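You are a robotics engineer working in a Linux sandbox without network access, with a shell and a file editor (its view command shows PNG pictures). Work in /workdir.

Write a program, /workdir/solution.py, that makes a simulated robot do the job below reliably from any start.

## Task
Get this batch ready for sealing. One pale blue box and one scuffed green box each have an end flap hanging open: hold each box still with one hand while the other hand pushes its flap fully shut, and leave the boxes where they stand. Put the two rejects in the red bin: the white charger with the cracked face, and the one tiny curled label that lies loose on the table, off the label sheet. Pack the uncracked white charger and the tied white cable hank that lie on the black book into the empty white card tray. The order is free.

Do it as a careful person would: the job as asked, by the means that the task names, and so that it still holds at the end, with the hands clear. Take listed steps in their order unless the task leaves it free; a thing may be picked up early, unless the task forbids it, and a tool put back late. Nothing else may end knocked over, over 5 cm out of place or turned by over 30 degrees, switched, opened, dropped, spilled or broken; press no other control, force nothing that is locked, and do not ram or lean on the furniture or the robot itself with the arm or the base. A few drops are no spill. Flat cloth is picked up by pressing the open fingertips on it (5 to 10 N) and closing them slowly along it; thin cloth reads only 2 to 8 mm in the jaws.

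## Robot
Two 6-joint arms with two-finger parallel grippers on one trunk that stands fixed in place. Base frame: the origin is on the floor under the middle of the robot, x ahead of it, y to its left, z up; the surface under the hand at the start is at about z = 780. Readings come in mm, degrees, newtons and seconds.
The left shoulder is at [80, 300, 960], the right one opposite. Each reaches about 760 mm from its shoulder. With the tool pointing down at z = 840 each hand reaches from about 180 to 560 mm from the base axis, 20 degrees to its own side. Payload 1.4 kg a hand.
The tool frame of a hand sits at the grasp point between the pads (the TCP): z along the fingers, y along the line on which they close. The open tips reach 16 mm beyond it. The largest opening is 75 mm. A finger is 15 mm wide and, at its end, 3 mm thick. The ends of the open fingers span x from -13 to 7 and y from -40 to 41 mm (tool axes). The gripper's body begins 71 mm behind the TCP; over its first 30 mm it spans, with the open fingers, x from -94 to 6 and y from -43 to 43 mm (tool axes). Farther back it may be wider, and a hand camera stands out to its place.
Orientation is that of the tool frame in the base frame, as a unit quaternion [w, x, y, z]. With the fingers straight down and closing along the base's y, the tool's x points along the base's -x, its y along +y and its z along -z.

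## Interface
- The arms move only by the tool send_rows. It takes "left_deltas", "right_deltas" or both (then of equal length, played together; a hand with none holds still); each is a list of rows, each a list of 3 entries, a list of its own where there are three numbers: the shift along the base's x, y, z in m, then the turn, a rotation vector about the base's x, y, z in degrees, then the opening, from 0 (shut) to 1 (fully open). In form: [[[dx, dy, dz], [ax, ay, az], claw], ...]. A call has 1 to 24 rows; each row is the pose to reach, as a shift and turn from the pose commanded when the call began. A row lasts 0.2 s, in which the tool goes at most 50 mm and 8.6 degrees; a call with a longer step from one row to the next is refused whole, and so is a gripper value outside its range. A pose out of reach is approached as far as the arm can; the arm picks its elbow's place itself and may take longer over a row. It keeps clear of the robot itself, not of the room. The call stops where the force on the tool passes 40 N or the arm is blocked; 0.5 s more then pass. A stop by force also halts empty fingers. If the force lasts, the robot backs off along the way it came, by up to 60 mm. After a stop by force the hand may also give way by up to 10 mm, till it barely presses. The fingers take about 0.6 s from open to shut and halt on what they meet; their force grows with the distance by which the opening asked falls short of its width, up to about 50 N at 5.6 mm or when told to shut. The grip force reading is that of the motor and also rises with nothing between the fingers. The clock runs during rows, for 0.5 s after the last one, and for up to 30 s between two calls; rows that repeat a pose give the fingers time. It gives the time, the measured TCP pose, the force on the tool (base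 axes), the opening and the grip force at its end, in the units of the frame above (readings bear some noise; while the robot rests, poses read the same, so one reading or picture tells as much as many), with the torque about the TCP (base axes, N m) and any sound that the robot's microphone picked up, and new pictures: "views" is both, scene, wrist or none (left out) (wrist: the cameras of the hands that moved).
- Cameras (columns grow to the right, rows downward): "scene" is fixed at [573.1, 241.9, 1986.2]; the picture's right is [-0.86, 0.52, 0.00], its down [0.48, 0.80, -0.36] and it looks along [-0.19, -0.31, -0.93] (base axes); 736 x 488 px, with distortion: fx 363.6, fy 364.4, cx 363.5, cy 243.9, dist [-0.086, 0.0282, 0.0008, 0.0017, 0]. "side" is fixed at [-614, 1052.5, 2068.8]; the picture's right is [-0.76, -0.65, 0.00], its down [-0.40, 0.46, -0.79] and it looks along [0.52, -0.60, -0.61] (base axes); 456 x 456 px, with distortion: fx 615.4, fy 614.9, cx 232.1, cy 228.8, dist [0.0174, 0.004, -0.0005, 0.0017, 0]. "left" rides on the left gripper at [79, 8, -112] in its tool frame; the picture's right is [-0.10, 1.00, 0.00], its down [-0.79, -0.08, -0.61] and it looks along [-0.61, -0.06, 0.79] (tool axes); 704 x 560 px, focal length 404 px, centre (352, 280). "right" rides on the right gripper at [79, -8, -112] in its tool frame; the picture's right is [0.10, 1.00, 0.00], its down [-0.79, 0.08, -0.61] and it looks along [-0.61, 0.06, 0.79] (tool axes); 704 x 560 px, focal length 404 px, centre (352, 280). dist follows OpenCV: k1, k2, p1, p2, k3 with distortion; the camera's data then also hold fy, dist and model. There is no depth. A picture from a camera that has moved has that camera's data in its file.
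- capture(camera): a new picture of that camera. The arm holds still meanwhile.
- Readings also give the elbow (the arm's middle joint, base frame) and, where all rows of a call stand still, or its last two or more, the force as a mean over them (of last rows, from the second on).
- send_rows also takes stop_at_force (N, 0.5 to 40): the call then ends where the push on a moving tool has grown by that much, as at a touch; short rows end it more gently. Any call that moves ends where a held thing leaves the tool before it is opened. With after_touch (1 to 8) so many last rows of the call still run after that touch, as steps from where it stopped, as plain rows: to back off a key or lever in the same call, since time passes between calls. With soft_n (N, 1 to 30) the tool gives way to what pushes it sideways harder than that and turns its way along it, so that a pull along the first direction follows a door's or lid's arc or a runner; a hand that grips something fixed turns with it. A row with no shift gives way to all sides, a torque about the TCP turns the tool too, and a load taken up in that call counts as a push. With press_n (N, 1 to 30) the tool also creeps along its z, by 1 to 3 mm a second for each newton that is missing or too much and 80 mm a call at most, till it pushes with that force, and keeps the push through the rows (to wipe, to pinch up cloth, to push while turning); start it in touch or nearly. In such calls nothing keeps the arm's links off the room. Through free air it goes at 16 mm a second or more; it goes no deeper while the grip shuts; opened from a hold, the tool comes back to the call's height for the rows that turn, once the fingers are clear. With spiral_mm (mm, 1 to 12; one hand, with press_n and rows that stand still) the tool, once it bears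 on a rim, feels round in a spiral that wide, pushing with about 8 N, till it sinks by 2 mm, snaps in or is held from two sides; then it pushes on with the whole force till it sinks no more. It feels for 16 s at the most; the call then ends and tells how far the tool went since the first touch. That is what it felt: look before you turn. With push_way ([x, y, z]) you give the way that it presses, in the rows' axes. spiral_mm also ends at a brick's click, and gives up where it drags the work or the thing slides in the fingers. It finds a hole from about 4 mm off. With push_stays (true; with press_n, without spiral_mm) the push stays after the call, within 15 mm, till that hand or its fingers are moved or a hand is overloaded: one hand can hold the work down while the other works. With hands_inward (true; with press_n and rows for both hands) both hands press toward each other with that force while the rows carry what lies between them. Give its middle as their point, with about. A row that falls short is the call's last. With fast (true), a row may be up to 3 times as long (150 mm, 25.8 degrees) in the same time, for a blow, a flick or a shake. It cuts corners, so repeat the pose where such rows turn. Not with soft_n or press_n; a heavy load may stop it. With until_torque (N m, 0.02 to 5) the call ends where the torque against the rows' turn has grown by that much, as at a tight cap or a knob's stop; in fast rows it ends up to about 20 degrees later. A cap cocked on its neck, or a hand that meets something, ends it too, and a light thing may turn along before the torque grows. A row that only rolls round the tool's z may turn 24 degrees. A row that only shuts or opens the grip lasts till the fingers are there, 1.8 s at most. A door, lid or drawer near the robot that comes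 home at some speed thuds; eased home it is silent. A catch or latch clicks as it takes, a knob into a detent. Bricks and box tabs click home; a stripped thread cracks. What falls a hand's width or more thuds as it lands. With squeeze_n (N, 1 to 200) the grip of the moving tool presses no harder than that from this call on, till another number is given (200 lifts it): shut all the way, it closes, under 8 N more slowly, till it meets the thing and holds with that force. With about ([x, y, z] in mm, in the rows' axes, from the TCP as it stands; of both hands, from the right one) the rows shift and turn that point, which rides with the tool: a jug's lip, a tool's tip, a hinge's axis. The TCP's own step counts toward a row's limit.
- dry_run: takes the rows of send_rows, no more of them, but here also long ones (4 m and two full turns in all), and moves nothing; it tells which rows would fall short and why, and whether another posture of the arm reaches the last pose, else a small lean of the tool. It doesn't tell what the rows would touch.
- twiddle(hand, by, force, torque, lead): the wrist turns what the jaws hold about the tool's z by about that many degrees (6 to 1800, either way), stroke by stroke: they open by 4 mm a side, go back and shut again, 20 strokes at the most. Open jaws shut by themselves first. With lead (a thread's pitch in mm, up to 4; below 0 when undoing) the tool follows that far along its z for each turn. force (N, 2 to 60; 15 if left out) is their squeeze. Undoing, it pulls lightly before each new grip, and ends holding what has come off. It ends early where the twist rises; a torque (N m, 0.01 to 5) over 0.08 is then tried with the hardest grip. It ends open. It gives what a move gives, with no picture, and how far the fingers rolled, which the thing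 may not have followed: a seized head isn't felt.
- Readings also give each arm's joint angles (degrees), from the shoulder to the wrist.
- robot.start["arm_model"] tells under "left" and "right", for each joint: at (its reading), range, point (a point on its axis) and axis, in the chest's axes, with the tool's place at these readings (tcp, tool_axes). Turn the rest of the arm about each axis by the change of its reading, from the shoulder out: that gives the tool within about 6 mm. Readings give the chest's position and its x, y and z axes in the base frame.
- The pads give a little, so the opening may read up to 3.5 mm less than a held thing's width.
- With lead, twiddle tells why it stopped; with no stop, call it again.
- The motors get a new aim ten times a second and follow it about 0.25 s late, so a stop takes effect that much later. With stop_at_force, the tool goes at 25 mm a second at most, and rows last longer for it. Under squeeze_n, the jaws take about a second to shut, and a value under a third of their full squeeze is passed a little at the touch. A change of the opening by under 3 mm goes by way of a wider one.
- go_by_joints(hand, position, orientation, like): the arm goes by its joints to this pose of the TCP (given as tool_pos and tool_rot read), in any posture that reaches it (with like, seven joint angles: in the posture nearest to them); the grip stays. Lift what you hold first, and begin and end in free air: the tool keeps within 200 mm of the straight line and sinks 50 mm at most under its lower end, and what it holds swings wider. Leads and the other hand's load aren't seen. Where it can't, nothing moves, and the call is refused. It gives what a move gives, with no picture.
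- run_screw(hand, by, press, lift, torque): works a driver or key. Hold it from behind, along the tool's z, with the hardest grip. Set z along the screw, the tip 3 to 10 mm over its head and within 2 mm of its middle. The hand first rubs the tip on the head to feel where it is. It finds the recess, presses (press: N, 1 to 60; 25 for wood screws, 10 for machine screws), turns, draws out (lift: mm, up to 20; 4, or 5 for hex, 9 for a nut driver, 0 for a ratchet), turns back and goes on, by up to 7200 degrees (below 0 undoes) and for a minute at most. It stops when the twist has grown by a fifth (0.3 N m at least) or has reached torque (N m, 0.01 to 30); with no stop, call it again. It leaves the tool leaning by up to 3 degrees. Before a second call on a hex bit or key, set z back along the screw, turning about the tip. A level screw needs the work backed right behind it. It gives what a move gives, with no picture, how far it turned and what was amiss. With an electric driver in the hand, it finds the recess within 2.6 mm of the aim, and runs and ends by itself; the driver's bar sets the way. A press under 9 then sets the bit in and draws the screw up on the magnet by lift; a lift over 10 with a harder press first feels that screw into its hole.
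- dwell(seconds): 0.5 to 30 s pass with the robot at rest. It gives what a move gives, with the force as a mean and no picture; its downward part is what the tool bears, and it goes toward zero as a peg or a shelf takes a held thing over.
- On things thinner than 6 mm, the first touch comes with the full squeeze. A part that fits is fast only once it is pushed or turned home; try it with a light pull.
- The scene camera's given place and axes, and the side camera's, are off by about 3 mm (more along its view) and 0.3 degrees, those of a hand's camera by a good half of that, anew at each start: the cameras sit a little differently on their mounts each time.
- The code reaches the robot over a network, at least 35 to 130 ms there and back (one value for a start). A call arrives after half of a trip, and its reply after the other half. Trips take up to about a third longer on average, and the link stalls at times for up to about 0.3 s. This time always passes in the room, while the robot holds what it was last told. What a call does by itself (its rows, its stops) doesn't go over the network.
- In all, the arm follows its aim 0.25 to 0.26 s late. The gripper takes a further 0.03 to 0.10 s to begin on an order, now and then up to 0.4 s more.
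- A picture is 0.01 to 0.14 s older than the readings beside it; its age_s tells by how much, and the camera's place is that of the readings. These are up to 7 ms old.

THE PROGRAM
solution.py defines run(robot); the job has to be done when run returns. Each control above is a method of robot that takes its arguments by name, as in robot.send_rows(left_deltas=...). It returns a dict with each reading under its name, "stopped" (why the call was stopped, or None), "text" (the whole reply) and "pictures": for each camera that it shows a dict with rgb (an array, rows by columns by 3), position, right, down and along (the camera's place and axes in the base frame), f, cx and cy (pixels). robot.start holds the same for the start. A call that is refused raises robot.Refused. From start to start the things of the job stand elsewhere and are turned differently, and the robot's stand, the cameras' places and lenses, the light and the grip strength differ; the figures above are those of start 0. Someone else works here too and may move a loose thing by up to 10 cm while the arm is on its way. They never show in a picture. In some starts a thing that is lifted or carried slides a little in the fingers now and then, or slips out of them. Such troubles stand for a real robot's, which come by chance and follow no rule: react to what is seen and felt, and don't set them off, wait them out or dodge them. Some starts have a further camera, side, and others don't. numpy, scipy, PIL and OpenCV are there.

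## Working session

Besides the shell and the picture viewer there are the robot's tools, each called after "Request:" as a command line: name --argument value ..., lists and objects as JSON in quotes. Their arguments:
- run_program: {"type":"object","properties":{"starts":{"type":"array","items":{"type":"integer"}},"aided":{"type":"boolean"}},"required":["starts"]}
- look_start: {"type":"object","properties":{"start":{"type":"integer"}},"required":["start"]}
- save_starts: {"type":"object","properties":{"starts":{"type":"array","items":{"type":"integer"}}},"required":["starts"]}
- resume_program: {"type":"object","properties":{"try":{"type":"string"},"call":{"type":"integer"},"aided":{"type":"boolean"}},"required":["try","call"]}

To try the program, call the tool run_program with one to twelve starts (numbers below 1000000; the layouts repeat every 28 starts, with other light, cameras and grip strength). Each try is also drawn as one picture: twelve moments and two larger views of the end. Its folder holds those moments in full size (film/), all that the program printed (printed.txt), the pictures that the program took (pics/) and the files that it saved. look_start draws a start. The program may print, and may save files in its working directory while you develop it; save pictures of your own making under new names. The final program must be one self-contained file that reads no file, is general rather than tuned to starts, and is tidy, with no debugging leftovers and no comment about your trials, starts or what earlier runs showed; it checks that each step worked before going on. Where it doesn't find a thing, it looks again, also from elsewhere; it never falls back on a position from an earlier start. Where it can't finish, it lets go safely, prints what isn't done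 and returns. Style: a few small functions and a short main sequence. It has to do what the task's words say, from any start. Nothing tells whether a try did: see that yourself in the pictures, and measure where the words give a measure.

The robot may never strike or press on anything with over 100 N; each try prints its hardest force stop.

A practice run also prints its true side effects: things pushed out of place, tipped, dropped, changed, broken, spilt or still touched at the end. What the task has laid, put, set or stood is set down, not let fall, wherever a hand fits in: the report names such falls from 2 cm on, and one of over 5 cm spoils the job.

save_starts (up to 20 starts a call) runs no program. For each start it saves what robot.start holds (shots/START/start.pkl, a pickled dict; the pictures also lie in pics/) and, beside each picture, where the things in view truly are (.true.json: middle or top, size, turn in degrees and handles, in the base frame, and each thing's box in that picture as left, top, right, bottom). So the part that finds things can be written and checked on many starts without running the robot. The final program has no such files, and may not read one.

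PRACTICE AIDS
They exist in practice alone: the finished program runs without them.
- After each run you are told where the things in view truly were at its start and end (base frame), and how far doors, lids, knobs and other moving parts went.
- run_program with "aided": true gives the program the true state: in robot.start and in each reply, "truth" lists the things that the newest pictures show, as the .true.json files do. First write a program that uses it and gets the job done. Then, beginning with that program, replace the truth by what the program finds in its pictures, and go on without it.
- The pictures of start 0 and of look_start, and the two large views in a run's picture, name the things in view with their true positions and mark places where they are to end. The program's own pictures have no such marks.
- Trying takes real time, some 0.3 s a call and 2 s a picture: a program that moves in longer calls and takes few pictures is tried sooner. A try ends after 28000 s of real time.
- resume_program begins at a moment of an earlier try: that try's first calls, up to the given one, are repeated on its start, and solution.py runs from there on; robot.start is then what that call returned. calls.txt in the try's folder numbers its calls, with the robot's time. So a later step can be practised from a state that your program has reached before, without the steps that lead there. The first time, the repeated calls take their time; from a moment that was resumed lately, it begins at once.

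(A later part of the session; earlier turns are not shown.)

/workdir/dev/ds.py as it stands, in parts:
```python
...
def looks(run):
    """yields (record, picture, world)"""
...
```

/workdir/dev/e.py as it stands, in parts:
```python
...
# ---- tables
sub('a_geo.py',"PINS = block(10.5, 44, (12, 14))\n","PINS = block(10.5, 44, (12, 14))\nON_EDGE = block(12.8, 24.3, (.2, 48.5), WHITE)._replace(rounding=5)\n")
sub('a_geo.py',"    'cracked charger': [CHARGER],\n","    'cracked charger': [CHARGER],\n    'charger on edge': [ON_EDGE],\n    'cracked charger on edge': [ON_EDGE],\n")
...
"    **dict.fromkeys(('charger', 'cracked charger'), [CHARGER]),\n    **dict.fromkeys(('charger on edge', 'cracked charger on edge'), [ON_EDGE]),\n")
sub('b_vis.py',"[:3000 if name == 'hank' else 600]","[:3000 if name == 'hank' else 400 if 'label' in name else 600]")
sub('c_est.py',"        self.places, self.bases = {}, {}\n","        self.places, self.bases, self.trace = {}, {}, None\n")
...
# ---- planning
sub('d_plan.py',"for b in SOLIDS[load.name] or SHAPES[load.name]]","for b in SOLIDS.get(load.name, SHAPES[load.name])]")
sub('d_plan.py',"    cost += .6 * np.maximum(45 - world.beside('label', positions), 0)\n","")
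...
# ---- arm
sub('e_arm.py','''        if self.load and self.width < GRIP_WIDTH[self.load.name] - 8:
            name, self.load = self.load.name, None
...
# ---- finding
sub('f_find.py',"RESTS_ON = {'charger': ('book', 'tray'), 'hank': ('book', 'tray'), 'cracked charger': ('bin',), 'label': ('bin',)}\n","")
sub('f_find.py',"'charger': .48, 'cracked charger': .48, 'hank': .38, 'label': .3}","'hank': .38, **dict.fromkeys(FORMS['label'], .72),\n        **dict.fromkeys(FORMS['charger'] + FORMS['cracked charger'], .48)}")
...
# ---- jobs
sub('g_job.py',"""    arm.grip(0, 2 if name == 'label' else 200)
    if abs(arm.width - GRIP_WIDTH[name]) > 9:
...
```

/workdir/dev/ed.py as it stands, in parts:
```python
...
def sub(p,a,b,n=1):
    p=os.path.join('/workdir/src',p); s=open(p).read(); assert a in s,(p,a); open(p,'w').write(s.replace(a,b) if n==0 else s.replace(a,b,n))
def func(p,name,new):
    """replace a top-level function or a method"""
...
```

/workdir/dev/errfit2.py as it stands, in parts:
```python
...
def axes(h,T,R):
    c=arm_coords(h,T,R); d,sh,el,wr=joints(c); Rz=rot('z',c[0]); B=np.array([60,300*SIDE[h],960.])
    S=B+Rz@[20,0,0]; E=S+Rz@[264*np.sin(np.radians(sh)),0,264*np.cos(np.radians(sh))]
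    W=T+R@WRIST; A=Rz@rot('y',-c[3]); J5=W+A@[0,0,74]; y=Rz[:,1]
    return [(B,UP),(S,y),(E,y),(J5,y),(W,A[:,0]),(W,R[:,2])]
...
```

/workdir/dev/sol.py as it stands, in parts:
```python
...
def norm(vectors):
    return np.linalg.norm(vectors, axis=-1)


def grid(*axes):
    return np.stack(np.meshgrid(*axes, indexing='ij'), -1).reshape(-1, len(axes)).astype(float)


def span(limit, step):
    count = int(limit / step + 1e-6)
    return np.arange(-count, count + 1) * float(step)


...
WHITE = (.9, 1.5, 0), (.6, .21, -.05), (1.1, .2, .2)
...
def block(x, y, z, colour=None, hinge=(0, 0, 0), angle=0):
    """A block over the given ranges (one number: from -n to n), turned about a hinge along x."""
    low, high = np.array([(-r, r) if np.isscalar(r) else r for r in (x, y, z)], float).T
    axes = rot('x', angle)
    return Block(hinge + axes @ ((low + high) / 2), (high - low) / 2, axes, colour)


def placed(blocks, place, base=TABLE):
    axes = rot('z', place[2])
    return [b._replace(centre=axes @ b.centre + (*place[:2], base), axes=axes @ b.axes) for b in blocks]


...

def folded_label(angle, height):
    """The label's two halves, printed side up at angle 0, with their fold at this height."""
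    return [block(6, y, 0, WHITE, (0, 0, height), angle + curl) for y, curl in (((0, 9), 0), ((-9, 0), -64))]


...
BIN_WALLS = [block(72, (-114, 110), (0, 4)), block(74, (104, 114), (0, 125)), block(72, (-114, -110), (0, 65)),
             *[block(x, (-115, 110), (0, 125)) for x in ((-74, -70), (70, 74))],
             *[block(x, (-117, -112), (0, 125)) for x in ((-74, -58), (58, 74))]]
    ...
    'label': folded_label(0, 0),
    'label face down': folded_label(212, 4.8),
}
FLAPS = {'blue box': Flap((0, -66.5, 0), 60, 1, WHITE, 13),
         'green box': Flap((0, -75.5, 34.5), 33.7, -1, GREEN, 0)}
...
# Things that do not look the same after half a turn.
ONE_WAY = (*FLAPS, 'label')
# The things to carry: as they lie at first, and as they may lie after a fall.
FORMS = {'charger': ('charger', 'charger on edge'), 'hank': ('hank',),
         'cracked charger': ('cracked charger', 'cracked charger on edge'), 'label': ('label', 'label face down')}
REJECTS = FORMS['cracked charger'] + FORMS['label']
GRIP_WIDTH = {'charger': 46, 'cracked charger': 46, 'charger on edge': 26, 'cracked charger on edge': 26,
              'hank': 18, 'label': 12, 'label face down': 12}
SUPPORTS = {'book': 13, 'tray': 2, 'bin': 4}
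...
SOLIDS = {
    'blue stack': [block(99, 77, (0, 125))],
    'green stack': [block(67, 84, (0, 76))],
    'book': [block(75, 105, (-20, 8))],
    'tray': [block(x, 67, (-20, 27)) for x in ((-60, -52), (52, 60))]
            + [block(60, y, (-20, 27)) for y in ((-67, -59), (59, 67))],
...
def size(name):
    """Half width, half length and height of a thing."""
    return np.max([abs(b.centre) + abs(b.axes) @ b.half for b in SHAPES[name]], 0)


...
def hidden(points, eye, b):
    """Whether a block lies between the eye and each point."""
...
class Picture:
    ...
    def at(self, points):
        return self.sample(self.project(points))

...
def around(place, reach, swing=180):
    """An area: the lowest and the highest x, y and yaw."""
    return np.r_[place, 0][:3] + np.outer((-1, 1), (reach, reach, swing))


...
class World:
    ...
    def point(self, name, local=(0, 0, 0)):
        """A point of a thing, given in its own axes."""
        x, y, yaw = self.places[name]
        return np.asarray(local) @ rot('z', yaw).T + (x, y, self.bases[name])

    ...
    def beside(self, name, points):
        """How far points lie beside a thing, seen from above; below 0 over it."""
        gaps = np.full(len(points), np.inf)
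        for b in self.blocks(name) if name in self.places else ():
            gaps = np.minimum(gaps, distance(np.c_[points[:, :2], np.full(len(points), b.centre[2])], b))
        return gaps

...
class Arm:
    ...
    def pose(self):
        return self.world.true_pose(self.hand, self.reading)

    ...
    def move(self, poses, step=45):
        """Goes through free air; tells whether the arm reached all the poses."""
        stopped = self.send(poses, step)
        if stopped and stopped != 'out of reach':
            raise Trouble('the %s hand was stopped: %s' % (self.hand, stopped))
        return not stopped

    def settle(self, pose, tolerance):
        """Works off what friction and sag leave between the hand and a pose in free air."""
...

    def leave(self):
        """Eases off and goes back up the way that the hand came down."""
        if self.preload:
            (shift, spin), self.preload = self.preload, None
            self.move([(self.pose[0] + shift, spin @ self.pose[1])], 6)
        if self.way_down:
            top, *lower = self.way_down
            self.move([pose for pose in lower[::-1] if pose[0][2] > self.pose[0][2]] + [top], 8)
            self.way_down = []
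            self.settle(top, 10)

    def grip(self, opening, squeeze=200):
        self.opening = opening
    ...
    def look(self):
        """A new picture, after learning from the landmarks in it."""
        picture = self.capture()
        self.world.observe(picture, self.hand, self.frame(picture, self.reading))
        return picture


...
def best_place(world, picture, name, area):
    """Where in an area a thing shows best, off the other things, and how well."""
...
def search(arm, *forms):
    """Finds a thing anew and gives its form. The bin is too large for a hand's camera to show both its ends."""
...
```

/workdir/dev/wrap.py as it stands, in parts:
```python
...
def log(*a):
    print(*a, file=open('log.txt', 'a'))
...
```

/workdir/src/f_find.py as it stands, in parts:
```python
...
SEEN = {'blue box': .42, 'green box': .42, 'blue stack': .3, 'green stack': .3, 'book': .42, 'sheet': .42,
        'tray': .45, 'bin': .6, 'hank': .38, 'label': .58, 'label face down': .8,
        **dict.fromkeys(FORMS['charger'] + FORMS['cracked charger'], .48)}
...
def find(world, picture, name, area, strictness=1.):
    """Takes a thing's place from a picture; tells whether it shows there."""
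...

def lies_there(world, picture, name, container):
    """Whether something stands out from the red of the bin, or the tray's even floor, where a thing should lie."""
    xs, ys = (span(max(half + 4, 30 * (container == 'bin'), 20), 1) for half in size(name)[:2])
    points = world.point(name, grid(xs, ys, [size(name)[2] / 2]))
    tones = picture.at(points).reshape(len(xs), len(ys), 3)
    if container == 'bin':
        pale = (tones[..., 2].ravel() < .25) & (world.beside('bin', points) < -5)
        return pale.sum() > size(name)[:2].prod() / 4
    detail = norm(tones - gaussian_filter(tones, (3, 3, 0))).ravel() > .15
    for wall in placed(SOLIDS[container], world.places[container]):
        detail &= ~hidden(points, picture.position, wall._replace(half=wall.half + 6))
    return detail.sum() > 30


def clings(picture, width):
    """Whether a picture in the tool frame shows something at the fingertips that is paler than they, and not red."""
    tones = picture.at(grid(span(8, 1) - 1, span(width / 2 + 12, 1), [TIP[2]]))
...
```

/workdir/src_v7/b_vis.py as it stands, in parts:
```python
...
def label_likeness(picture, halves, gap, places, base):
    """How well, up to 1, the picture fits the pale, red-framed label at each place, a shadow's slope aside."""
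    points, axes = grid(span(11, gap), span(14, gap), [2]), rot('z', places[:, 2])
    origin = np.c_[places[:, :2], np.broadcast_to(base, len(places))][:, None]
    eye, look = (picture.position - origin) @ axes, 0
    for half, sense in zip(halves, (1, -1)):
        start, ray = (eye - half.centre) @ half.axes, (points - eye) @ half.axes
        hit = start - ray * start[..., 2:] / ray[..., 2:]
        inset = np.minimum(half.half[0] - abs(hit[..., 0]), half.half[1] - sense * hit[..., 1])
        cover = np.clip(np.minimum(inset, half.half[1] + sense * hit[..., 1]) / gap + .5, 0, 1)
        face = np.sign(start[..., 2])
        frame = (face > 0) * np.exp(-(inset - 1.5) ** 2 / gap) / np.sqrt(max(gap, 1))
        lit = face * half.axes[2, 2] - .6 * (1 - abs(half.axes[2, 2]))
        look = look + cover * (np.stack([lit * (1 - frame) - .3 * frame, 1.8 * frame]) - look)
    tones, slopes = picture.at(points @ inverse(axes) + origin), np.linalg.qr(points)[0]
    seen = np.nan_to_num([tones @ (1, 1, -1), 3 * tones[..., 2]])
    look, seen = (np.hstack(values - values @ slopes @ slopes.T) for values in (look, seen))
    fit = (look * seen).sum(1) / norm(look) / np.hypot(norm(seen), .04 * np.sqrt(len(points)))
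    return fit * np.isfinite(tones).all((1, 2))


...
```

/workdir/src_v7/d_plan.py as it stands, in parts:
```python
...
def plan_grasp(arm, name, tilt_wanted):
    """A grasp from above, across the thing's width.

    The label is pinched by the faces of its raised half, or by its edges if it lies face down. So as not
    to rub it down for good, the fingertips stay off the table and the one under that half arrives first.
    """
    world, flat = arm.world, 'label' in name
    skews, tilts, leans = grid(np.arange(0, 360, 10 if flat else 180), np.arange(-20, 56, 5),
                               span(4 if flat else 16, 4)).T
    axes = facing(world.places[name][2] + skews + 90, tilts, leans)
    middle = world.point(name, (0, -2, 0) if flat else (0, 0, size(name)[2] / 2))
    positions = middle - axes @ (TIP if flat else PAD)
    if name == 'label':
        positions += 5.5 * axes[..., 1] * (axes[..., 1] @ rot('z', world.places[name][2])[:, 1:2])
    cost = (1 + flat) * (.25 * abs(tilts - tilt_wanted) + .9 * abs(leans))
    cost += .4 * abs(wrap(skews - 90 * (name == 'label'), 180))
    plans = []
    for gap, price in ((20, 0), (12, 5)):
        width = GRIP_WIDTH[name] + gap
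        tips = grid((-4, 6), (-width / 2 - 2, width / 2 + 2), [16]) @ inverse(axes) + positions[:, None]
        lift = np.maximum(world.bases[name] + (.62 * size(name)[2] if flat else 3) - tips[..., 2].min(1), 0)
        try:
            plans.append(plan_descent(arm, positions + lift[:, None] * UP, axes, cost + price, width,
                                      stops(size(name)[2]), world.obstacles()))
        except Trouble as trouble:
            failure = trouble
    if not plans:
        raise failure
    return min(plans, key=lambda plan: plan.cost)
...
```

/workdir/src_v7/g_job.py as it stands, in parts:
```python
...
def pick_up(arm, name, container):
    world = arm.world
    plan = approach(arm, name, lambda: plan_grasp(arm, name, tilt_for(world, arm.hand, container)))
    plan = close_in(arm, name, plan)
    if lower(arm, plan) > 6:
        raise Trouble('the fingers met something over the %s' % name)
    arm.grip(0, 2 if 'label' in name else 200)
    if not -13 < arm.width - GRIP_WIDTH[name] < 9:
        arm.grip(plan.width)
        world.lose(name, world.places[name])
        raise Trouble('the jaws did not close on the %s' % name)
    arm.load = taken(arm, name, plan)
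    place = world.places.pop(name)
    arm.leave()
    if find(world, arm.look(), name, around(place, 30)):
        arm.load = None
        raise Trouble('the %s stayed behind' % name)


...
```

```bash
cd /workdir/dev; cat lg.py; python3 lg.py 037 038 047 051 052 054
```

```text
"""label grasps: python3 lg.py 047 051"""
import sys,glob,re,numpy as np
V=lambda s:np.array(s.split(),float)
for r in sys.argv[1:]:
  for d in sorted(glob.glob('/workdir/runs/%s_start*'%r),key=lambda s:int(s.split('start')[1])):
    L=open(d+'/log.txt').read().split('\n'); out=[]
    for i,l in enumerate(L):
        if l.startswith('> pick_up right label'):
            j=next((k for k in range(i+1,len(L)) if L[k].startswith(('  =lower','>','!!'))),None)
            if not L[j].startswith('  =lower'): out.append('-'); continue
            pl=[x for x in L[i:j] if x.startswith('  plan_grasp')][-1]; b=[x for x in L[i:j] if x.startswith('  best')]
            e0=V(re.search(r'err \[(.*?)\]',L[j-1])[1]); e=V(re.search(r'err \[(.*?)\]',L[j+1])[1]); after=next(x for x in L[j:] if x.startswith('  best'))
            out.append('%s %s ex%+.1f ez%+.1f | shut dx%+.1f dz%+.1f %s left %s'%(l.split(' @')[0][21:-4],re.search(r'head.*lean \S+',pl)[0],e0[0],e0[2],e[0],e[2],'STOP' if 'stopped' in L[j+1] else '',re.search(r'\] (0\.\d+)',after)[1]))
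    c=''.join(l.split()[1][0] if 'lies' in l else 'c'*('True' in l) for l in L[:next((k for k,l in enumerate(L) if 'pick_up right cracked' in l),len(L))] if l.startswith(('  =lies','  =clings')))
    print(d.split('/')[-1][:3],d.split('start')[1],' ;; '.join(out[:2]),c)
037 32  head 0 tilt 5 lean -0 ex+0.6 ez+0.2 | shut dx-0.4 dz-1.2  left 0.39 T
037 37 - ;; - 
037 42  head -0 tilt 5 lean -4 ex+0.5 ez+1.3 | shut dx-0.4 dz-0.5  left 0.72 
037 65 - ;; - 
037 70  head -1 tilt 5 lean -4 ex-1.2 ez-1.6 | shut dx-0.3 dz-0.9 STOP left 0.43 T
037 93 - ;; - 
038 37  head 81 tilt -5 lean -4 ex-0.5 ez-0.7 | shut dx+0.8 dz-0.8  left 0.35 T
038 42  head 110 tilt -0 lean 0 ex-0.1 ez-1.5 | shut dx+1.6 dz+0.0  left 0.36 FF
038 44  head 92 tilt -0 lean 0 ex-0.5 ez-0.8 | shut dx+2.6 dz-0.2  left 0.41 T
038 46  head -90 tilt 15 lean 0 ex-0.3 ez-1.7 | shut dx+2.0 dz-0.6  left 0.42 T
038 47  head 89 tilt -0 lean 0 ex-0.3 ez-0.0 | shut dx+1.8 dz-0.8  left 0.40 T
038 48  head 91 tilt -0 lean 0 ex-1.0 ez-0.1 | shut dx+1.8 dz-0.6  left 0.39 ;;  head 110 tilt -15 lean -4 ex-0.5 ez+0.9 | shut dx-1.5 dz-4.3  left 0.68 FFFFFFFF
038 49  head 91 tilt -0 lean 0 ex-0.5 ez+0.4 | shut dx+1.7 dz-1.2  left 0.39 T
038 59  head 91 tilt -0 lean 0 ex-0.8 ez-0.9 | shut dx+2.6 dz-0.7  left 0.40 T
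047 42  head 108 tilt -0 lean 0 ex-0.5 ez-0.5 | shut dx+1.5 dz-0.1  left 0.36 T
047 48  head 90 tilt -0 lean 0 ex+0.1 ez-0.4 | shut dx+0.6 dz-0.7  left 0.39 T
047 50  head -90 tilt -0 lean 0 ex-0.6 ez-0.1 | shut dx+1.9 dz-0.3  left 0.41 T
047 51  head 91 tilt -0 lean 0 ex+0.4 ez+0.9 | shut dx+0.3 dz-1.9  left 0.39 T
047 52  head 92 tilt -0 lean 0 ex-0.5 ez-0.4 | shut dx+2.3 dz-0.4  left 0.38 T
047 53  head 92 tilt -0 lean 0 ex-0.1 ez-0.1 | shut dx-3.0 dz-4.2  left 0.71 ;;  head 90 tilt -0 lean 0 ex+0.9 ez+0.9 | shut dx-1.5 dz-2.5  left 0.71 FFFFFFFFFFFF
047 54  head 81 tilt -0 lean 0 ex-0.6 ez+0.8 | shut dx+2.8 dz-1.2  left 0.37 T
047 55  head 90 tilt -5 lean 0 ex-1.0 ez+0.6 | shut dx+2.4 dz+0.2  left 0.39 FT
051 37  head 90 tilt -5 lean -4 ex+0.1 ez-0.7 | shut dx-1.3 dz-2.4  left 0.36 T
051 53  head 90 tilt -0 lean 0 ex-1.6 ez-2.8 | shut dx-2.1 dz+0.6  left 0.37 T
051 56 - ;; - 
051 57  head 89 tilt -0 lean 0 ex-1.4 ez-2.1 | shut dx-1.4 dz+0.2  left 0.40 ;;  head -19 tilt 45 lean 0 ex-1.5 ez-1.6 | shut dx+2.7 dz+1.0  left 0.45 FFT
051 58 - ;; - 
051 60  head 89 tilt -0 lean 0 ex-0.8 ez+1.5 | shut dx-1.9 dz+0.9  left 0.41 T
051 61 - ;; - T
051 62  head -90 tilt -0 lean 0 ex-0.2 ez-1.8 | shut dx+0.1 dz+0.5  left 0.44 FFFFFFFFFFFFFFFF
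052 56  head 91 tilt -0 lean 0 ex+0.8 ez-0.3 | shut dx-4.5 dz-2.4  left 0.24 FT
052 57  head 89 tilt -0 lean 0 ex+0.7 ez+0.1 | shut dx-1.6 dz-0.0  left 0.24 ;;  face down head -32 tilt 40 lean 4 ex-0.8 ez-1.5 | shut dx+0.5 dz-1.6  left 0.71 FF
052 58  head 90 tilt -0 lean 0 ex+0.3 ez+0.2 | shut dx-3.3 dz-0.5  left 0.25 T
052 62  head -90 tilt -0 lean 0 ex+0.0 ez-0.3 | shut dx-2.6 dz-0.2  left 0.20 ;;  face down head -59 tilt 30 lean 4 ex+0.1 ez+0.5 | shut dx+1.8 dz-1.6  left 0.59 FF
052 69  head 86 tilt -0 lean 0 ex-1.1 ez-1.6 | shut dx-1.8 dz-1.5  left 0.24 T
052 85  head 88 tilt -0 lean 0 ex+1.0 ez-0.4 | shut dx+1.1 dz+0.8  left 0.22 ;;  face down head -41 tilt 40 lean 4 ex-1.2 ez-0.1 | shut dx+1.4 dz-1.4  left 0.73 FF
054 106  head -90 tilt -0 lean 0 ex+0.4 ez+0.0 | shut dx-3.4 dz-1.9  left 0.27 T
054 107  head 89 tilt -0 lean 0 ex-0.3 ez-1.4 | shut dx-3.6 dz-1.4  left 0.25 T
054 108  head 88 tilt -0 lean 0 ex+0.1 ez-1.0 | shut dx-2.8 dz-0.9  left 0.26 T
054 109  head 88 tilt -0 lean 0 ex+0.1 ez-0.6 | shut dx-1.6 dz-0.3  left 0.25 T
054 110  head 80 tilt -0 lean 0 ex+0.8 ez+1.8 | shut dx+5.1 dz+2.2 STOP left 0.47 ;;  face down head 8 tilt -0 lean 0 ex+1.4 ez+1.8 | shut dx+0.3 dz-2.0  left 0.45 FFT
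054 111  head 90 tilt -5 lean -0 ex-0.6 ez+1.5 | shut dx+3.0 dz-0.3  left 0.44 T
054 113  head 90 tilt -0 lean 0 ex-0.1 ez+0.1 | shut dx-2.6 dz-3.1  left 0.26 FT
054 118  head -90 tilt -0 lean 0 ex+0.7 ez+0.5 | shut dx-1.8 dz-0.9  left 0.22 FT
```

```bash
cd /workdir; for s in 110 111 108; do awk '/> pick_up right label/{f=1} f{print} /> set_down/{if(f)exit}' runs/054_start$s/log.txt | cut -c1-250 | grep -v "plan_route"; done
```

```text
> pick_up right label bin @36
  plan_grasp right label [ 480.  -249.7  801. ] head 80 tilt -0 lean 0 w 32 cost 9 slack 17 0.4s
    37 118.7 r 14 [ 480.  -249.7  896. ] err [-0.5 -1.4  0.9] 1.1 F [1.4 0.7 1.3] w 32.5  
  look 38 right True 1.00/22 jump [ 0.7 -0.5  0.4] 0.3
  best 38 label [ 476.7 -250.2  -90.8] 0.83 d [ 0.4  0.5 -1.2] 4.9s
    39 126.3 r 2 [ 480.4 -249.3  824.1] err [ 3.  -0.7  0. ] 0.4 F [0.  0.2 1.7] w 32.5  
  look 40 right False 0.00/0 jump [ 0.  0. -0.] 0.0
  best 40 label [ 476.1 -251.2  -87.6] 0.76 d [-0.6 -0.9  3.2] 6.3s
    41 134.1 r 1 [ 479.8 -250.   812.1] err [-1.6 -0.6 -1. ] 0.9 F [ 0.7 -0.9  1.5] w 32.5 G 
    42 135.2 r 1 [ 479.8 -250.   806.6] err [ 0.8 -0.1  0.7] 0.4 F [4.5 0.7 0.6] w 32.5 G 
    43 136.2 r 1 [ 479.8 -250.   801. ] err [0.8 0.2 1.8] 0.4 F [-1.5 -0.4  1.7] w 32.5 G 
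  =lower 1.774338454304825
    44 138.8 r 1 [ 480.5 -249.8  802.8] err [ 5.1 -0.7  2.2] 1.3 F [1.7 0.  0. ] w 0.0 G ['stops so far: 1, the hardest at 40 N', 'stopped in row 1 (right hand): the force on the tool passed its limit at 40 N (the readings are from after the stop); t
    45 142.0 r 4 [ 479.8 -250.   896. ] err [-4.8 -1.6 -9. ] 1.7 F [ 2.3  0.1 -1.1] w 0.0  ['stops so far: 1, the hardest at 40 N']
    46 142.8 r 1 [ 479.8 -250.   896. ] err [-0.6 -0.1 -0.1] 0.3 F [-1.  -0.6 -1.8] w 0.0  ['stops so far: 1, the hardest at 40 N']
  look 47 right True 1.00/17 jump [0.2 0.  0.3] 0.1
  best 47 label [ 479.5 -250.3 -100.6] 0.47 d  6.6s
> set_down right bin @47
> pick_up right label bin @38
  plan_grasp right label [ 478.4 -248.4  801.3] head 90 tilt -5 lean -0 w 32 cost 12 slack 19 0.3s
    39 119.7 r 17 [ 478.4 -243.8  896.3] err [ 4.9 -0.8  9.2] 2.0 F [-0.9  0.1  0.9] w 31.8  
    40 120.5 r 1 [ 478.4 -243.8  896.3] err [-0.8 -0.5 -1.4] 0.3 F [-6.1 -1.3  0.2] w 31.8  
  look 41 right True 1.00/16 jump [ 0.2 -0.1  0. ] 0.1
  best 41 label [ 475.3 -251.6  -88. ] 0.72 d [0.4 0.2 2. ] 4.4s
    42 127.5 r 2 [ 478.7 -248.1  824.4] err [1.  2.5 1.4] 0.4 F [0.2 0.6 1.4] w 31.8  
  look 43 right False 0.00/0 jump [0. 0. 0.] 0.0
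  best 43 label [ 475.3 -253.1  -90.5] 0.74 d [ 0.  -1.5 -2.5] 5.9s
    44 135.0 r 1 [ 478.9 -249.8  812.4] err [ 0.6 -0.2 -2. ] 0.9 F [-4.3 -0.5  1.3] w 31.8 G 
    45 135.8 r 1 [ 478.9 -249.8  806.8] err [-0.7 -0.4 -2.4] 0.1 F [-2.4 -1.1  1. ] w 31.8 G 
    46 136.6 r 1 [ 478.9 -249.8  801.3] err [-0.6 -0.4  1.5] 0.1 F [-3.  -0.2  0.9] w 31.8 G 
  =lower 1.4557746319204625
    47 139.0 r 1 [ 478.3 -250.2  802.8] err [ 3.   0.4 -0.3] 0.7 F [0.7 0.5 1. ] w 0.0 G 
    48 142.4 r 4 [ 478.9 -245.1  896.3] err [ -3.3  -3.7 -12. ] 2.1 F [ 0.7  0.4 -2.3] w 0.0  
    49 143.2 r 1 [ 478.9 -245.1  896.3] err [ 0.4 -0.7  1.5] 0.4 F [-0.7  0.4 -1.3] w 0.0  
  look 50 right True 1.00/20 jump [0.1 0.1 0.2] 0.1
  best 50 label [ 475.  -254.2   -9.4] 0.44 d  5.3s
> set_down right bin @50
> pick_up right label bin @37
  plan_grasp right label [ 432.8 -251.4  801. ] head 88 tilt -0 lean 0 w 32 cost 7 slack 20 0.4s
    38 118.9 r 16 [ 432.8 -251.4  896. ] err [1.  1.  1.8] 0.8 F [-0.2 -0.8  1. ] w 31.4  
  look 39 right True 1.00/24 jump [0.3 0.5 0.9] 0.2
  best 39 label [ 429.4 -253.3  -86.7] 0.73 d [ 0.2 -0.   4.9] 4.4s
    40 126.0 r 2 [ 432.8 -251.1  824.1] err [ 1.3 -0.1  0.9] 0.5 F [0.9 0.  1.9] w 31.4  
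  look 41 right True 1.00/11 jump [-1.2  0.4  0.8] 0.2
  best 41 label [ 430.  -252.9  -89.9] 0.73 d [ 0.6  0.4 -3.2] 5.1s
    42 132.6 r 1 [ 433.5 -250.9  812.1] err [-1.2  1.5 -1.4] 1.2 F [-3.7 -0.5  1.8] w 31.4 G 
    43 133.4 r 1 [ 433.5 -250.9  810.7] err [-2.4 -0.2 -1.6] 0.5 F [-3.7  0.1  0.9] w 31.4 G 
    44 134.2 r 1 [ 433.5 -250.9  809.1] err [ 0.4 -0.6  0. ] 0.4 F [-1.  -1.   0.6] w 31.4 G 
    45 135.0 r 1 [ 433.5 -250.9  806.6] err [-0.  -0.1  0.8] 0.3 F [-5.3 -1.4  1.7] w 31.4 G 
    46 136.0 r 1 [ 433.5 -250.9  801. ] err [3.3 0.7 2.6] 0.6 F [0.7 0.3 2.3] w 31.4 G 
    47 136.8 r 1 [ 433.5 -250.9  801. ] err [ 0.1 -0.  -1. ] 0.3 F [-1.1  0.   0.9] w 31.4 G 
  =lower -0.9959943976560908
    48 139.2 r 1 [ 433.6 -250.9  800. ] err [-2.8 -0.5 -0.9] 0.7 F [-0.9 -1.3  1.5] w 0.0 G 
    49 142.7 r 5 [ 433.5 -250.9  896. ] err [ -2.3  -0.7 -11.2] 1.2 F [-0.9 -0.1 -3.2] w 0.0  
    50 143.5 r 1 [ 433.5 -250.9  896. ] err [-0.   0.2 -0.3] 0.3 F [-3.6 -1.7 -2.9] w 0.0  
  look 51 right True 1.00/22 jump [0.5 0.3 0.7] 0.2
  best 51 label [ 456.4 -280.3  -81. ] 0.26 d  6.1s
> set_down right bin @51
```

```bash
cd /workdir/dev; cat tc.py; cat ds.py; cat ed.py; cat ex.py
```

```text
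from ds import *
np.set_printoptions(precision=2,suppress=True)
import sol
from multiprocessing import Pool
def one(d):
    r=d.split('/')[-1]; out=[]
    L=open(d+'/log.txt').read().split('\n'); cur=None; want={}; n=None
    for l in L:
        if l.startswith('> pick_up'): cur=l.split(' @')[0].split(' ',3)[3]
        if l.startswith('  look'): n=int(l.split()[1])
        if l.startswith('  =lies_there') and cur and cur.endswith(' bin'): want[n]=(cur[:-4],l.split()[1])
    for l,get in looks(r):
        if l['n'] in want:
            name,old=want[l['n']]; p,W=get()
            if name not in W.places: continue
            xs, ys = (span(max(half + 4, 30), 1) for half in size(name)[:2])
            pts=W.point(name, grid(xs, ys, [size(name)[2] / 2])); t=p.at(pts)[W.beside('bin',pts)<-5]
            out.append('%d:%s %s %s'%(l['n'],name[:3],old[0],[int((t[:,2]<x).sum()) for x in(.2,.3,.4)]))
    # fingertips
    F=sorted(f for f in glob.glob(d+'/pics/*.png') if not os.path.basename(f).startswith('000'))
    calls=[int(l.split()[0].rstrip(':.')) for l in open(d+'/calls.txt') if 'capture' in l]
    a=[l['arm'] for l,g in looks(r) if l['cam']=='right'][-1]; last=0; cl=[]
    for l in L:
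        m=re.match(r' +(\d+) ',l)
        if m: last=int(m[1])
        if l.startswith('  =clings'): cl.append((last+1,32))
    cl+={'051_start57':[(72,32)],'038_start42':[(65,19)],'038_start48':[(61,19)],'038_start46':[(68,19)],'047_start51':[(61,36)]}.get(r,[])
    for n,w in cl:
        f=F[calls.index(n)]; dd=json.load(open(f[:-4]+'.json')); dd['rgb']=cv2.imread(f)[...,::-1].copy(); q=Picture(dd); q.position,q.axes=a['eye']; q.tones-=a['zero']
        t=q.at(grid(span(8,1)-1,span(w/2+12,1),[16])); fi=q.at(grid([3], np.array([-1, 1]) * (w / 2 + 4), (-20, -12, -4)))
        out.append('CL %d fing %.2f %s'%(n,np.median(fi[:,0]),[int(((t[:,2]<.3)&(t[:,0]>np.median(fi[:,0])+x)).sum()) for x in(.3,.4,.5)]))
    return r+' '+' | '.join(out)
if __name__=='__main__':
    for s in Pool(2).imap(one,[d for d in sorted(glob.glob('/workdir/runs/0[345]*_start*')) if d.split('/')[-1][:3] in('038','047','051','052')]): print(s)
from tv import *
from mont import mont
import pickle,glob,json,os,re
def looks(run):
    """yields (record, picture, world)"""
    D='/workdir/runs/'+run; L=pickle.load(open(D+'/looks.pkl','rb'))
    F=sorted(f for f in glob.glob(D+'/pics/*.png') if not os.path.basename(f).startswith('000'))
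    zero={l['cam']:l['arm']['zero'] for l in L if l['arm']}; eye={l['cam']:l['arm']['eye'] for l in L if l['arm']}
    for l in L:
        if 'k' not in l: continue
        def get(l=l):
            f=F[l['k']]; assert l['cam'] in f,(f,l['cam'])
            d=json.load(open(f[:-4]+'.json')); d['rgb']=cv2.imread(f)[...,::-1].copy(); p=Picture(d); p.rgb=d['rgb']
            W=World(); W.__dict__.update(l['world'])
            if l['arm']:
                a=l['arm']; p.position,p.axes=eye[l['cam']]; p.tones-=zero[l['cam']]
                for h in hand_hulls(75 if not a['zero'].any() else a['width']): p.blank(h,4)
                if a['load']: ld=Load(*a['load'][:3],None); p.raw=p.tones.copy(); p.blank(corners(ld),14)
            p.position,p.axes=l['position'],l['axes']
            if not l['arm']: p.tones-=table_tone([p])
            return p,W
        yield l,get
def truth_of(run): return load_start(int(run.split('start')[1])%28)[1]
def rect(p,place,z,rx,ry,res):
    X,Y=np.meshgrid(np.arange(-rx,rx,res),np.arange(-ry,ry,res))
    P=np.stack([X,Y,0*X],-1)@rot('z',place[2]).T+(*place[:2],z); uv=p.project(P).astype(np.float32)-.5
    return cv2.remap(p.rgb[...,::-1].copy(),uv[...,0],uv[...,1],cv2.INTER_CUBIC)
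def bests(run,name):
    o={}
    for l in open('/workdir/runs/%s/log.txt'%run):
        m=re.match(r'  best (\d+) %s \[(.*?)\] ([-\d.]+)'%name,l)
        if m: o.setdefault(int(m[1]),(np.array(m[2].split(),float),float(m[3])))
    return o
import os
def sub(p,a,b,n=1):
    p=os.path.join('/workdir/src',p); s=open(p).read(); assert a in s,(p,a); open(p,'w').write(s.replace(a,b) if n==0 else s.replace(a,b,n))
def func(p,name,new):
    """replace a top-level function or a method"""
    import re
    p=os.path.join('/workdir/src',p); s=open(p).read()
    m=re.search(r'^( *)def %s\('%name,s,re.M); assert m,name
    ind=m.group(1); e=re.compile(r'\n+(?= {0,%d}[^ \n])'%len(ind)).search(s,s.index('\n',m.end()))
    end=e.start() if e else len(s.rstrip('\n'))
    new=new.strip('\n')
    if not new: s=s[:m.start()]+s[end:].lstrip('\n')
    else: s=s[:m.start()]+new+s[end:]
    open(p,'w').write(s)
"""python3 ex.py RUN LOOKN body.py : solution.py = sol + wrap + restored state + body(robot, left, right, world)"""
import sys,pickle,base64
from sol import *
run,n,body=sys.argv[1],int(sys.argv[2]),sys.argv[3]
L=pickle.load(open('/workdir/runs/%s/looks.pkl'%run,'rb'))
l=[x for x in L if x['n']<=n][-1]
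arms={x['cam']:{k:x['arm'][k] for k in('zero','eye')} for x in L if x['arm']}
w={k:v for k,v in l['world'].items() if k in('state','cov','places','bases','flaps')}
blob=base64.b64encode(pickle.dumps((w,arms))).decode()
src=open('sol.py').read()+open('wrap.py').read()+'''
import base64
def T(arm,tag='',pic=True):
    r=arm.reply; t=[(x['name'][-5:],x['centre'],x.get('yaw',x.get('turn')),x.get('tilt'),x.get('now')) for x in r.get('truth',[]) if WATCH in x['name']]
    if pic:
        o=arm.robot.r.send_rows(**{arm.hand+'_deltas':[[[0,0,0],[0,0,0],arm.opening/75]]},views='wrist'); G.n+=1
        t=[(x['name'][-5:],x['centre'],x.get('tilt'),x.get('now')) for x in o.get('truth',[]) if WATCH in x['name']]
        im=(255*(o['pictures'][arm.hand]['rgb'][...,::-1]/255)**.65).astype(np.uint8)
        im=cv2.resize(im[232-ZOOM-10:232+ZOOM-10,352-ZOOM:352+ZOOM],(200,200),interpolation=cv2.INTER_CUBIC); cv2.putText(im,tag,(5,20),0,.6,(0,255,255),2); IMS.append(im)
    print(tag,arm.pose[0],'w',arm.width,'g',r[arm.hand+'_grasp_force'],r['stopped'] or '',t)
IMS=[]; WATCH='stray'; ZOOM=60
def run(robot):
    robot=Proxy(robot); w,eyes=pickle.loads(base64.b64decode(%r)); world=World(); world.__dict__.update(w); arms=[]
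    start=robot.start if 'left_tool_pos' in robot.start else robot.r.dwell(seconds=.5)
    for h in('left','right'):
        a=Arm.__new__(Arm); a.robot,a.world,a.hand=robot,world,h; a.load=None; a.way_down,a.preload,a.berth=[],None,2; a.note(start); a.opening=a.width
        a.eye,a.zero=eyes[h]['eye'],eyes[h]['zero']; a.seen_from=a.reading; arms.append(a)
    arms[0].other,arms[1].other=arms[::-1]
    try: body(robot,*arms,world)
    except Exception: print(traceback.format_exc()[-900:])
    if IMS:
        ims=IMS+[0*IMS[0]]*(-len(IMS)%%8); cv2.imwrite('x.png',np.vstack([np.hstack(ims[i:i+8]) for i in range(0,len(ims),8)]))
    for l in G.looks:
        if l['arm'] and l['arm']['load']: l['arm']['load'] = tuple(l['arm']['load'])[:3] + (None,)
    pickle.dump(G.looks, open('looks.pkl', 'wb'))
'''%blob+open(body).read()
open('/workdir/solution.py','w').write(src)
```

```bash
cd /workdir/dev; cat > e1.py <<'EOF'
from ed import *
func('a_geo.py','folded_label','''
def folded_label(angle, height, curl=64):
    """The label's two halves, printed side up at angle 0, with their fold at this height."""
    return [block(6, y, 0, WHITE, (0, 0, height), angle - rise) for y, rise in (((0, 9), 0), ((-9, 0), curl))]
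''')
sub('a_geo.py',"""    'label face down': folded""","""    'label bent over': folded_label(0, 0, 125),
    'label face down': folded""")
sub('a_geo.py',"ONE_WAY = (*FLAPS, 'label')","ONE_WAY = (*FLAPS, 'label', 'label bent over')")
sub('a_geo.py',"""         'cracked charger': ('cracked charger', 'cracked charger on edge'), 'label': ('label', 'label face down')}""",
"""         'cracked charger': ('cracked charger', 'cracked charger on edge'),
         'label': ('label', 'label bent over', 'label face down')}""")
sub('a_geo.py',"'hank': 18, 'label': 12, 'label face down': 12}","'hank': 18, **dict.fromkeys(FORMS['label'], 12)}")
func('e_arm.py','leave','''
    def leave(self):
        """Eases off and goes back up the way that the hand came down, stop by stop."""
        if self.preload:
            (shift, spin), self.preload = self.preload, None
            self.move([(self.pose[0] + shift, spin @ self.pose[1])], 6)
        while self.way_down:
            *self.way_down, pose = self.way_down
            if pose[0][2] > self.pose[0][2] + 12:
                self.move([pose], 8)
                self.settle(pose, 6)
''')
EOF
python3 e1.py; sh mk.sh
cat > tb.py <<'EOF'
from ds import *
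import sol,sys
np.set_printoptions(precision=1,suppress=True)
from multiprocessing import Pool
def one(d):
    r=d.split('/')[-1]; L=open(d+'/log.txt').read().split('\n'); want={}; out=[]
    for i,l in enumerate(L):
        if l.startswith('> pick_up right label bin'):
            j=next((k for k in range(i+1,len(L)) if L[k].startswith(('  =lower','>','!!'))),None)
            if not L[j].startswith('  =lower'): continue
            b=[x for x in L[i:j] if x.startswith('  best')][-1]; place=np.array(re.search(r'\[(.*?)\]',b)[1].split(),float)
            n=int(next(x for x in L[j:] if x.startswith('  best')).split()[1]); want[n]=place
    for l,get in looks(r):
        if l['n'] in want:
            p,W=get(); W.places={k:v for k,v in W.places.items() if 'label' not in k}
            for f in ('label bent over',):
                pl,s=best_place(W,p,f,around(want[l['n']],30)); out.append('%d %s %.2f'%(l['n'],pl-want[l['n']],s))
    return r+' '+' | '.join(out)
if __name__=='__main__':
    for s in Pool(2).imap(one,[d for d in sorted(glob.glob('/workdir/runs/05[24]*_start*'))]): print(s)
EOF
python3 tb.py
```

```text
052_start56 46 [-29.6  23.4 137.7] 0.27
052_start57 48 [29.6  4.1 77. ] 0.31
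052_start58 44 [29.9  6.4 77.8] 0.30
052_start62 50 [ 29.9  -8.7 -73.3] 0.32
052_start69 48 [29.9  5.5 75.7] 0.29
052_start85 47 [29.2  4.2 84.3] 0.26
054_start106 44 [ 29.3 -21.8 -65.2] 0.49
054_start107 45 [28.2  6.2 74.2] 0.28
054_start108 51 [28.3  3.8 73.7] 0.29
054_start109 50 [29.9  6.7 79.5] 0.27
054_start110 47 [  3.3   0.6 -10.6] 0.48
054_start111 50 [-2.9  2.4 -7.3] 0.44
054_start113 46 [29.9 29.9 74.6] 0.32
054_start118 48 [ 29.9 -11.8 -62.8] 0.27
```

```bash
cd /workdir/dev; cat crop.py | head -30; python3 crop.py 476 -251 054_start110:38,40,47 @475,-253 054_start111:41,43,50 @430,-253 054_start108:39,51
```

```text
"""python3 crop.py x y run:n,n,... : crops around a table point"""
import sys
from ds import *
P=np.array([float(sys.argv[1]),float(sys.argv[2]),782.]); ims=[]; R=float(os.environ.get('R',30))
for a in sys.argv[3:]:
    if '@' in a: P=np.array([*map(float,a[1:].split(',')),782.]); continue
    run,ns=a.split(':'); ns=list(map(int,ns.split(',')))
    for l,get in looks(run):
        if l['n'] in ns:
            p,W=get(); u=p.project(P); r=int(R/p.pixel_size(P))
            im=cv2.getRectSubPix(p.rgb[...,::-1].copy(),(2*r,2*r),tuple(map(float,u))); im=(255*(cv2.resize(im,(200,200),interpolation=cv2.INTER_CUBIC)/255)**.7).astype(np.uint8)
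            cv2.putText(im,run[2:3]+run[9:]+':%d'%l['n'],(3,15),0,.5,(0,255,255),1); ims.append(im)
ims+=[0*ims[0]]*(-len(ims)%6); cv2.imwrite('/workdir/m.png',np.vstack([np.hstack(ims[i:i+6]) for i in range(0,len(ims),6)]))
```

View /workdir/m.png

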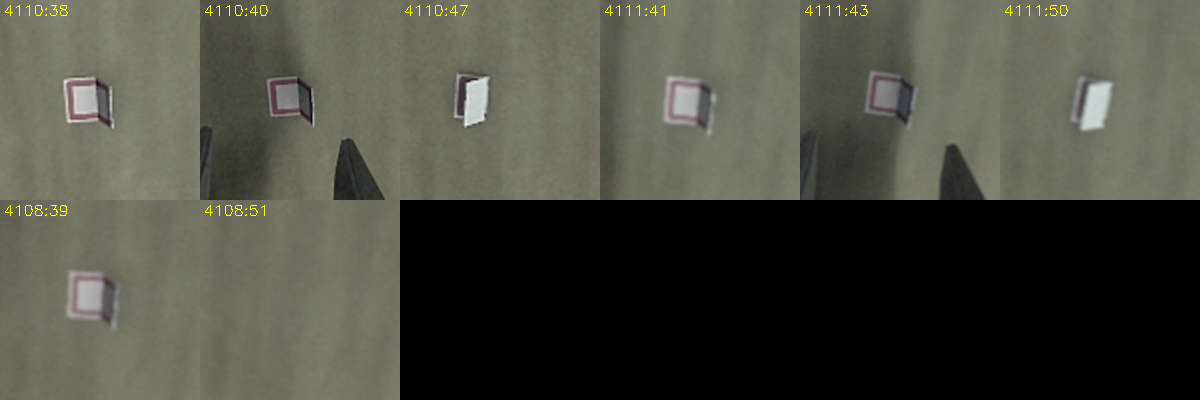

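```bash
cd /workdir/dev; cat > e2.py <<'EOF'
from ed import *
sub('b_vis.py',"""        lit = face * half.axes[2, 2] - .6 * (1 - abs(half.axes[2, 2]))
""","""        lit = .3 - .8 * face if bent_over else face * half.axes[2, 2] - .6 * (1 - abs(half.axes[2, 2]))
""")
sub('b_vis.py',"""    for half, sense in zip(halves, (1, -1)):
""","""    bent_over = halves[0].axes[:, 2] @ halves[1].axes[:, 2] < 0
    for half, sense in zip(halves, (1, -1)):
""")
EOF
python3 e2.py; sh mk.sh; python3 tb.py
```

```text
052_start56 46 [ 11.8 -26.  164.9] 0.34
052_start57 48 [  9.9 -29.9 174.3] 0.38
052_start58 44 [ 10.3 -29.6 174.3] 0.39
052_start62 50 [ 28.3 -11.2 -22.8] 0.35
052_start69 48 [ 29.8 -29.4  10.2] 0.37
052_start85 47 [  9.7 -19.7 175.2] 0.35
054_start106 44 [ 29.  -21.8 -64.3] 0.51
054_start107 45 [ 27.  -16.9   6.5] 0.36
054_start108 51 [  9.7 -29.9 175.2] 0.37
054_start109 50 [27.   4.4 15.1] 0.33
054_start110 47 [ 4.   0.3 -4.5] 0.79
054_start111 50 [  2.7   0.9 167. ] 0.68
054_start113 46 [ 27.4 -16.1   8.9] 0.39
054_start118 48 [ 29.6 -29.7 -29. ] 0.33
```

```bash
cd /workdir/dev; cat > e3.py <<'EOF'
from ed import *
sub('f_find.py',"'label': .58, 'label face down': .8,","'label': .58, 'label bent over': .8, 'label face down': .8,")
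sub('d_plan.py',"""    world, flat = arm.world, 'label' in name
""","""    world, flat, by_faces = arm.world, 'label' in name, name in ('label', 'label bent over')
""")
sub('d_plan.py',"""    if name == 'label':
        positions += 5.5 *""","""    if by_faces:
        positions += 3 *""")
sub('d_plan.py',"skews - 90 * (name == 'label')","skews - 90 * by_faces")
sub('d_plan.py',"(.62 * size","(.52 * size")
sub('g_job.py',"""    if find(world, arm.look(), name, around(place, 30)):
""","""    if stayed_behind(world, arm.look(), name, place):
""")
sub('f_find.py',"""def lies_there(""",'''def stayed_behind(world, picture, name, place):
    """Whether a thing still shows where it was to be taken from. A missed pinch bends the label over."""
    return (find(world, picture, name, around(place, 30))
            or 'label' in name and find(world, picture, 'label bent over', around(place, 10, 30), .7))


def lies_there(''')
EOF
python3 e3.py; sh mk.sh
cat > tc2.py <<'EOF'
from ds import *
from multiprocessing import Pool
def one(d):
    r=d.split('/')[-1]; out=[]
    L=open(d+'/log.txt').read().split('\n'); cur=None; want={}; n=None
    for l in L:
        if l.startswith('> pick_up'): cur=l.split(' @')[0].split(' ',3)[3]
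        if l.startswith('  look'): n=int(l.split()[1])
        if l.startswith('  =lies_there') and cur and cur.endswith(' bin'): want[n]=(cur[:-4],l.split()[1])
    for l,get in looks(r):
        if l['n'] in want:
            name,old=want[l['n']]; p,W=get()
            if name not in W.places: continue
            xs, ys = (span(max(half + 4, 30), 1) for half in size(name)[:2])
            pts=W.point(name, grid(xs, ys, [size(name)[2] / 2])); pts=pts[W.beside('bin',pts)<-5]; t=p.at(pts); c=[]
            for m in (None,-3,0,6):
                ok=t[:,2]<.25
                if m is not None:
                    for w in placed(SOLIDS['bin'],W.places['bin']): ok&=~hidden(pts,p.position,w._replace(half=w.half+(m,m,max(m,0))))
                c.append(int(ok.sum()))
            out.append('%d:%s %s %s'%(l['n'],name[:3],old[0],'/'.join(map(str,c))))
    return r[1:3]+'_'+r[9:]+' '+' | '.join(out[:5])
if __name__=='__main__':
    for s in Pool(2).imap(one,[d for d in sorted(glob.glob('/workdir/runs/0[345]*_start*')) if d.split('/')[-1][:3] in('038','047','051','052','054')]): print(s)
EOF
python3 tc2.py
```

```text
38_37 64:lab T 83/83/83/83 | 94:cra T 2644/2644/2644/2644
38_42 65:lab F 0/0/0/0 | 67:lab F 0/0/0/0 | 145:cra T 2584/2584/2584/2584
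38_44 69:lab T 112/112/112/112 | 115:cra T 2608/2608/2608/2608
38_46 68:lab T 45/45/45/45 | 99:cra T 1981/1981/1981/1981
38_47 66:lab T 68/68/68/68 | 101:cra T 2752/2752/2752/2752
38_48 61:lab F 0/0/0/0 | 63:lab F 0/0/0/0 | 127:lab F 0/0/0/0 | 129:lab F 0/0/0/0 | 162:lab F 0/0/0/0
38_49 62:lab T 58/58/58/58 | 95:cra T 2763/2763/2763/2763
38_59 67:lab T 55/55/55/55 | 103:cra T 2707/2707/2707/2707
47_42 68:lab T 63/63/63/63
47_48 63:lab T 63/63/63/63
47_50 63:lab T 57/57/57/57
47_51 61:lab T 62/62/62/62
47_52 68:lab T 63/63/63/63
47_53 65:lab F 0/0/0/0 | 68:lab F 0/0/0/0 | 105:lab F 0/0/0/0 | 107:lab F 0/0/0/0 | 144:lab F 0/0/0/0
47_54 66:lab T 66/66/66/66
47_55 68:lab F 31/11/0/0 | 70:lab T 52/52/52/52
51_37 62:lab T 189/189/189/189
51_53 62:lab T 56/56/56/56
51_56 
51_57 72:lab F 0/0/0/0 | 74:lab F 0/0/0/0 | 147:lab T 11/11/11/11
51_58 
51_60 65:lab T 58/58/58/58
51_61 90:lab T 47/47/47/47
51_62 71:lab F 0/0/0/0 | 73:lab F 63/63/26/0
52_56 67:lab F 0/0/0/0 | 70:lab T 69/69/69/69
52_57 69:lab F 0/0/0/0 | 73:lab F 127/127/127/0
52_58 61:lab T 43/43/43/43
52_62 72:lab F 0/0/0/0 | 74:lab F 126/126/77/0
52_69 73:lab T 132/132/132/132
52_85 70:lab F 0/0/0/0 | 72:lab F 78/78/78/0
54_106 63:lab T 60/60/60/60 | 98:cra T 2486/2486/2486/2486
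54_107 65:lab T 64/64/64/64 | 102:cra T 1231/1130/896/242
54_108 69:lab T 71/71/71/71 | 97:cra T 1079/1079/1079/1079
54_109 68:lab T 66/66/66/66 | 97:cra T 2753/2753/2753/2632
54_110 66:lab F 0/0/0/0 | 68:lab F 0/0/0/0 | 123:lab T 83/83/83/83 | 155:cra T 2579/2579/2579/2579
54_111 72:lab T 206/0/0/0 | 106:cra T 2392/2392/2392/2392
54_113 68:lab F 7/0/0/0 | 70:lab T 33/20/0/0 | 102:cra T 912/813/570/0
54_118 71:lab F 0/0/0/0 | 73:lab T 125/125/107/0 | 104:cra T 1232/1232/1232/1232
```

```bash
cd /workdir/dev; cat > e4.py <<'EOF'
from ed import *
func('f_find.py','lies_there','''
def lies_there(world, picture, name, container):
    """Whether something stands out from the red of the bin, or the tray's even floor, where a thing should lie."""
    xs, ys = (span(max(half + 4, 30 * (container == 'bin'), 20), 1) for half in size(name)[:2])
    points = world.point(name, grid(xs, ys, [size(name)[2] / 2]))
    tones = picture.at(points).reshape(len(xs), len(ys), 3)
    if container == 'bin':
        walls, least = BIN_WALLS[1:], size(name)[:2].prod() / 4
        odd = (tones[..., 2].ravel() < .25) & (world.beside('bin', points) < -5)
    else:
        walls, least = [wall._replace(half=wall.half + 6) for wall in SOLIDS[container]], 30
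        odd = norm(tones - gaussian_filter(tones, (3, 3, 0))).ravel() > .15
    for wall in placed(walls, world.places[container]):
        odd &= ~hidden(points, picture.position, wall)
    return odd.sum() > least
''')
EOF
python3 e4.py; sh mk.sh
```

```text
(no output)
```

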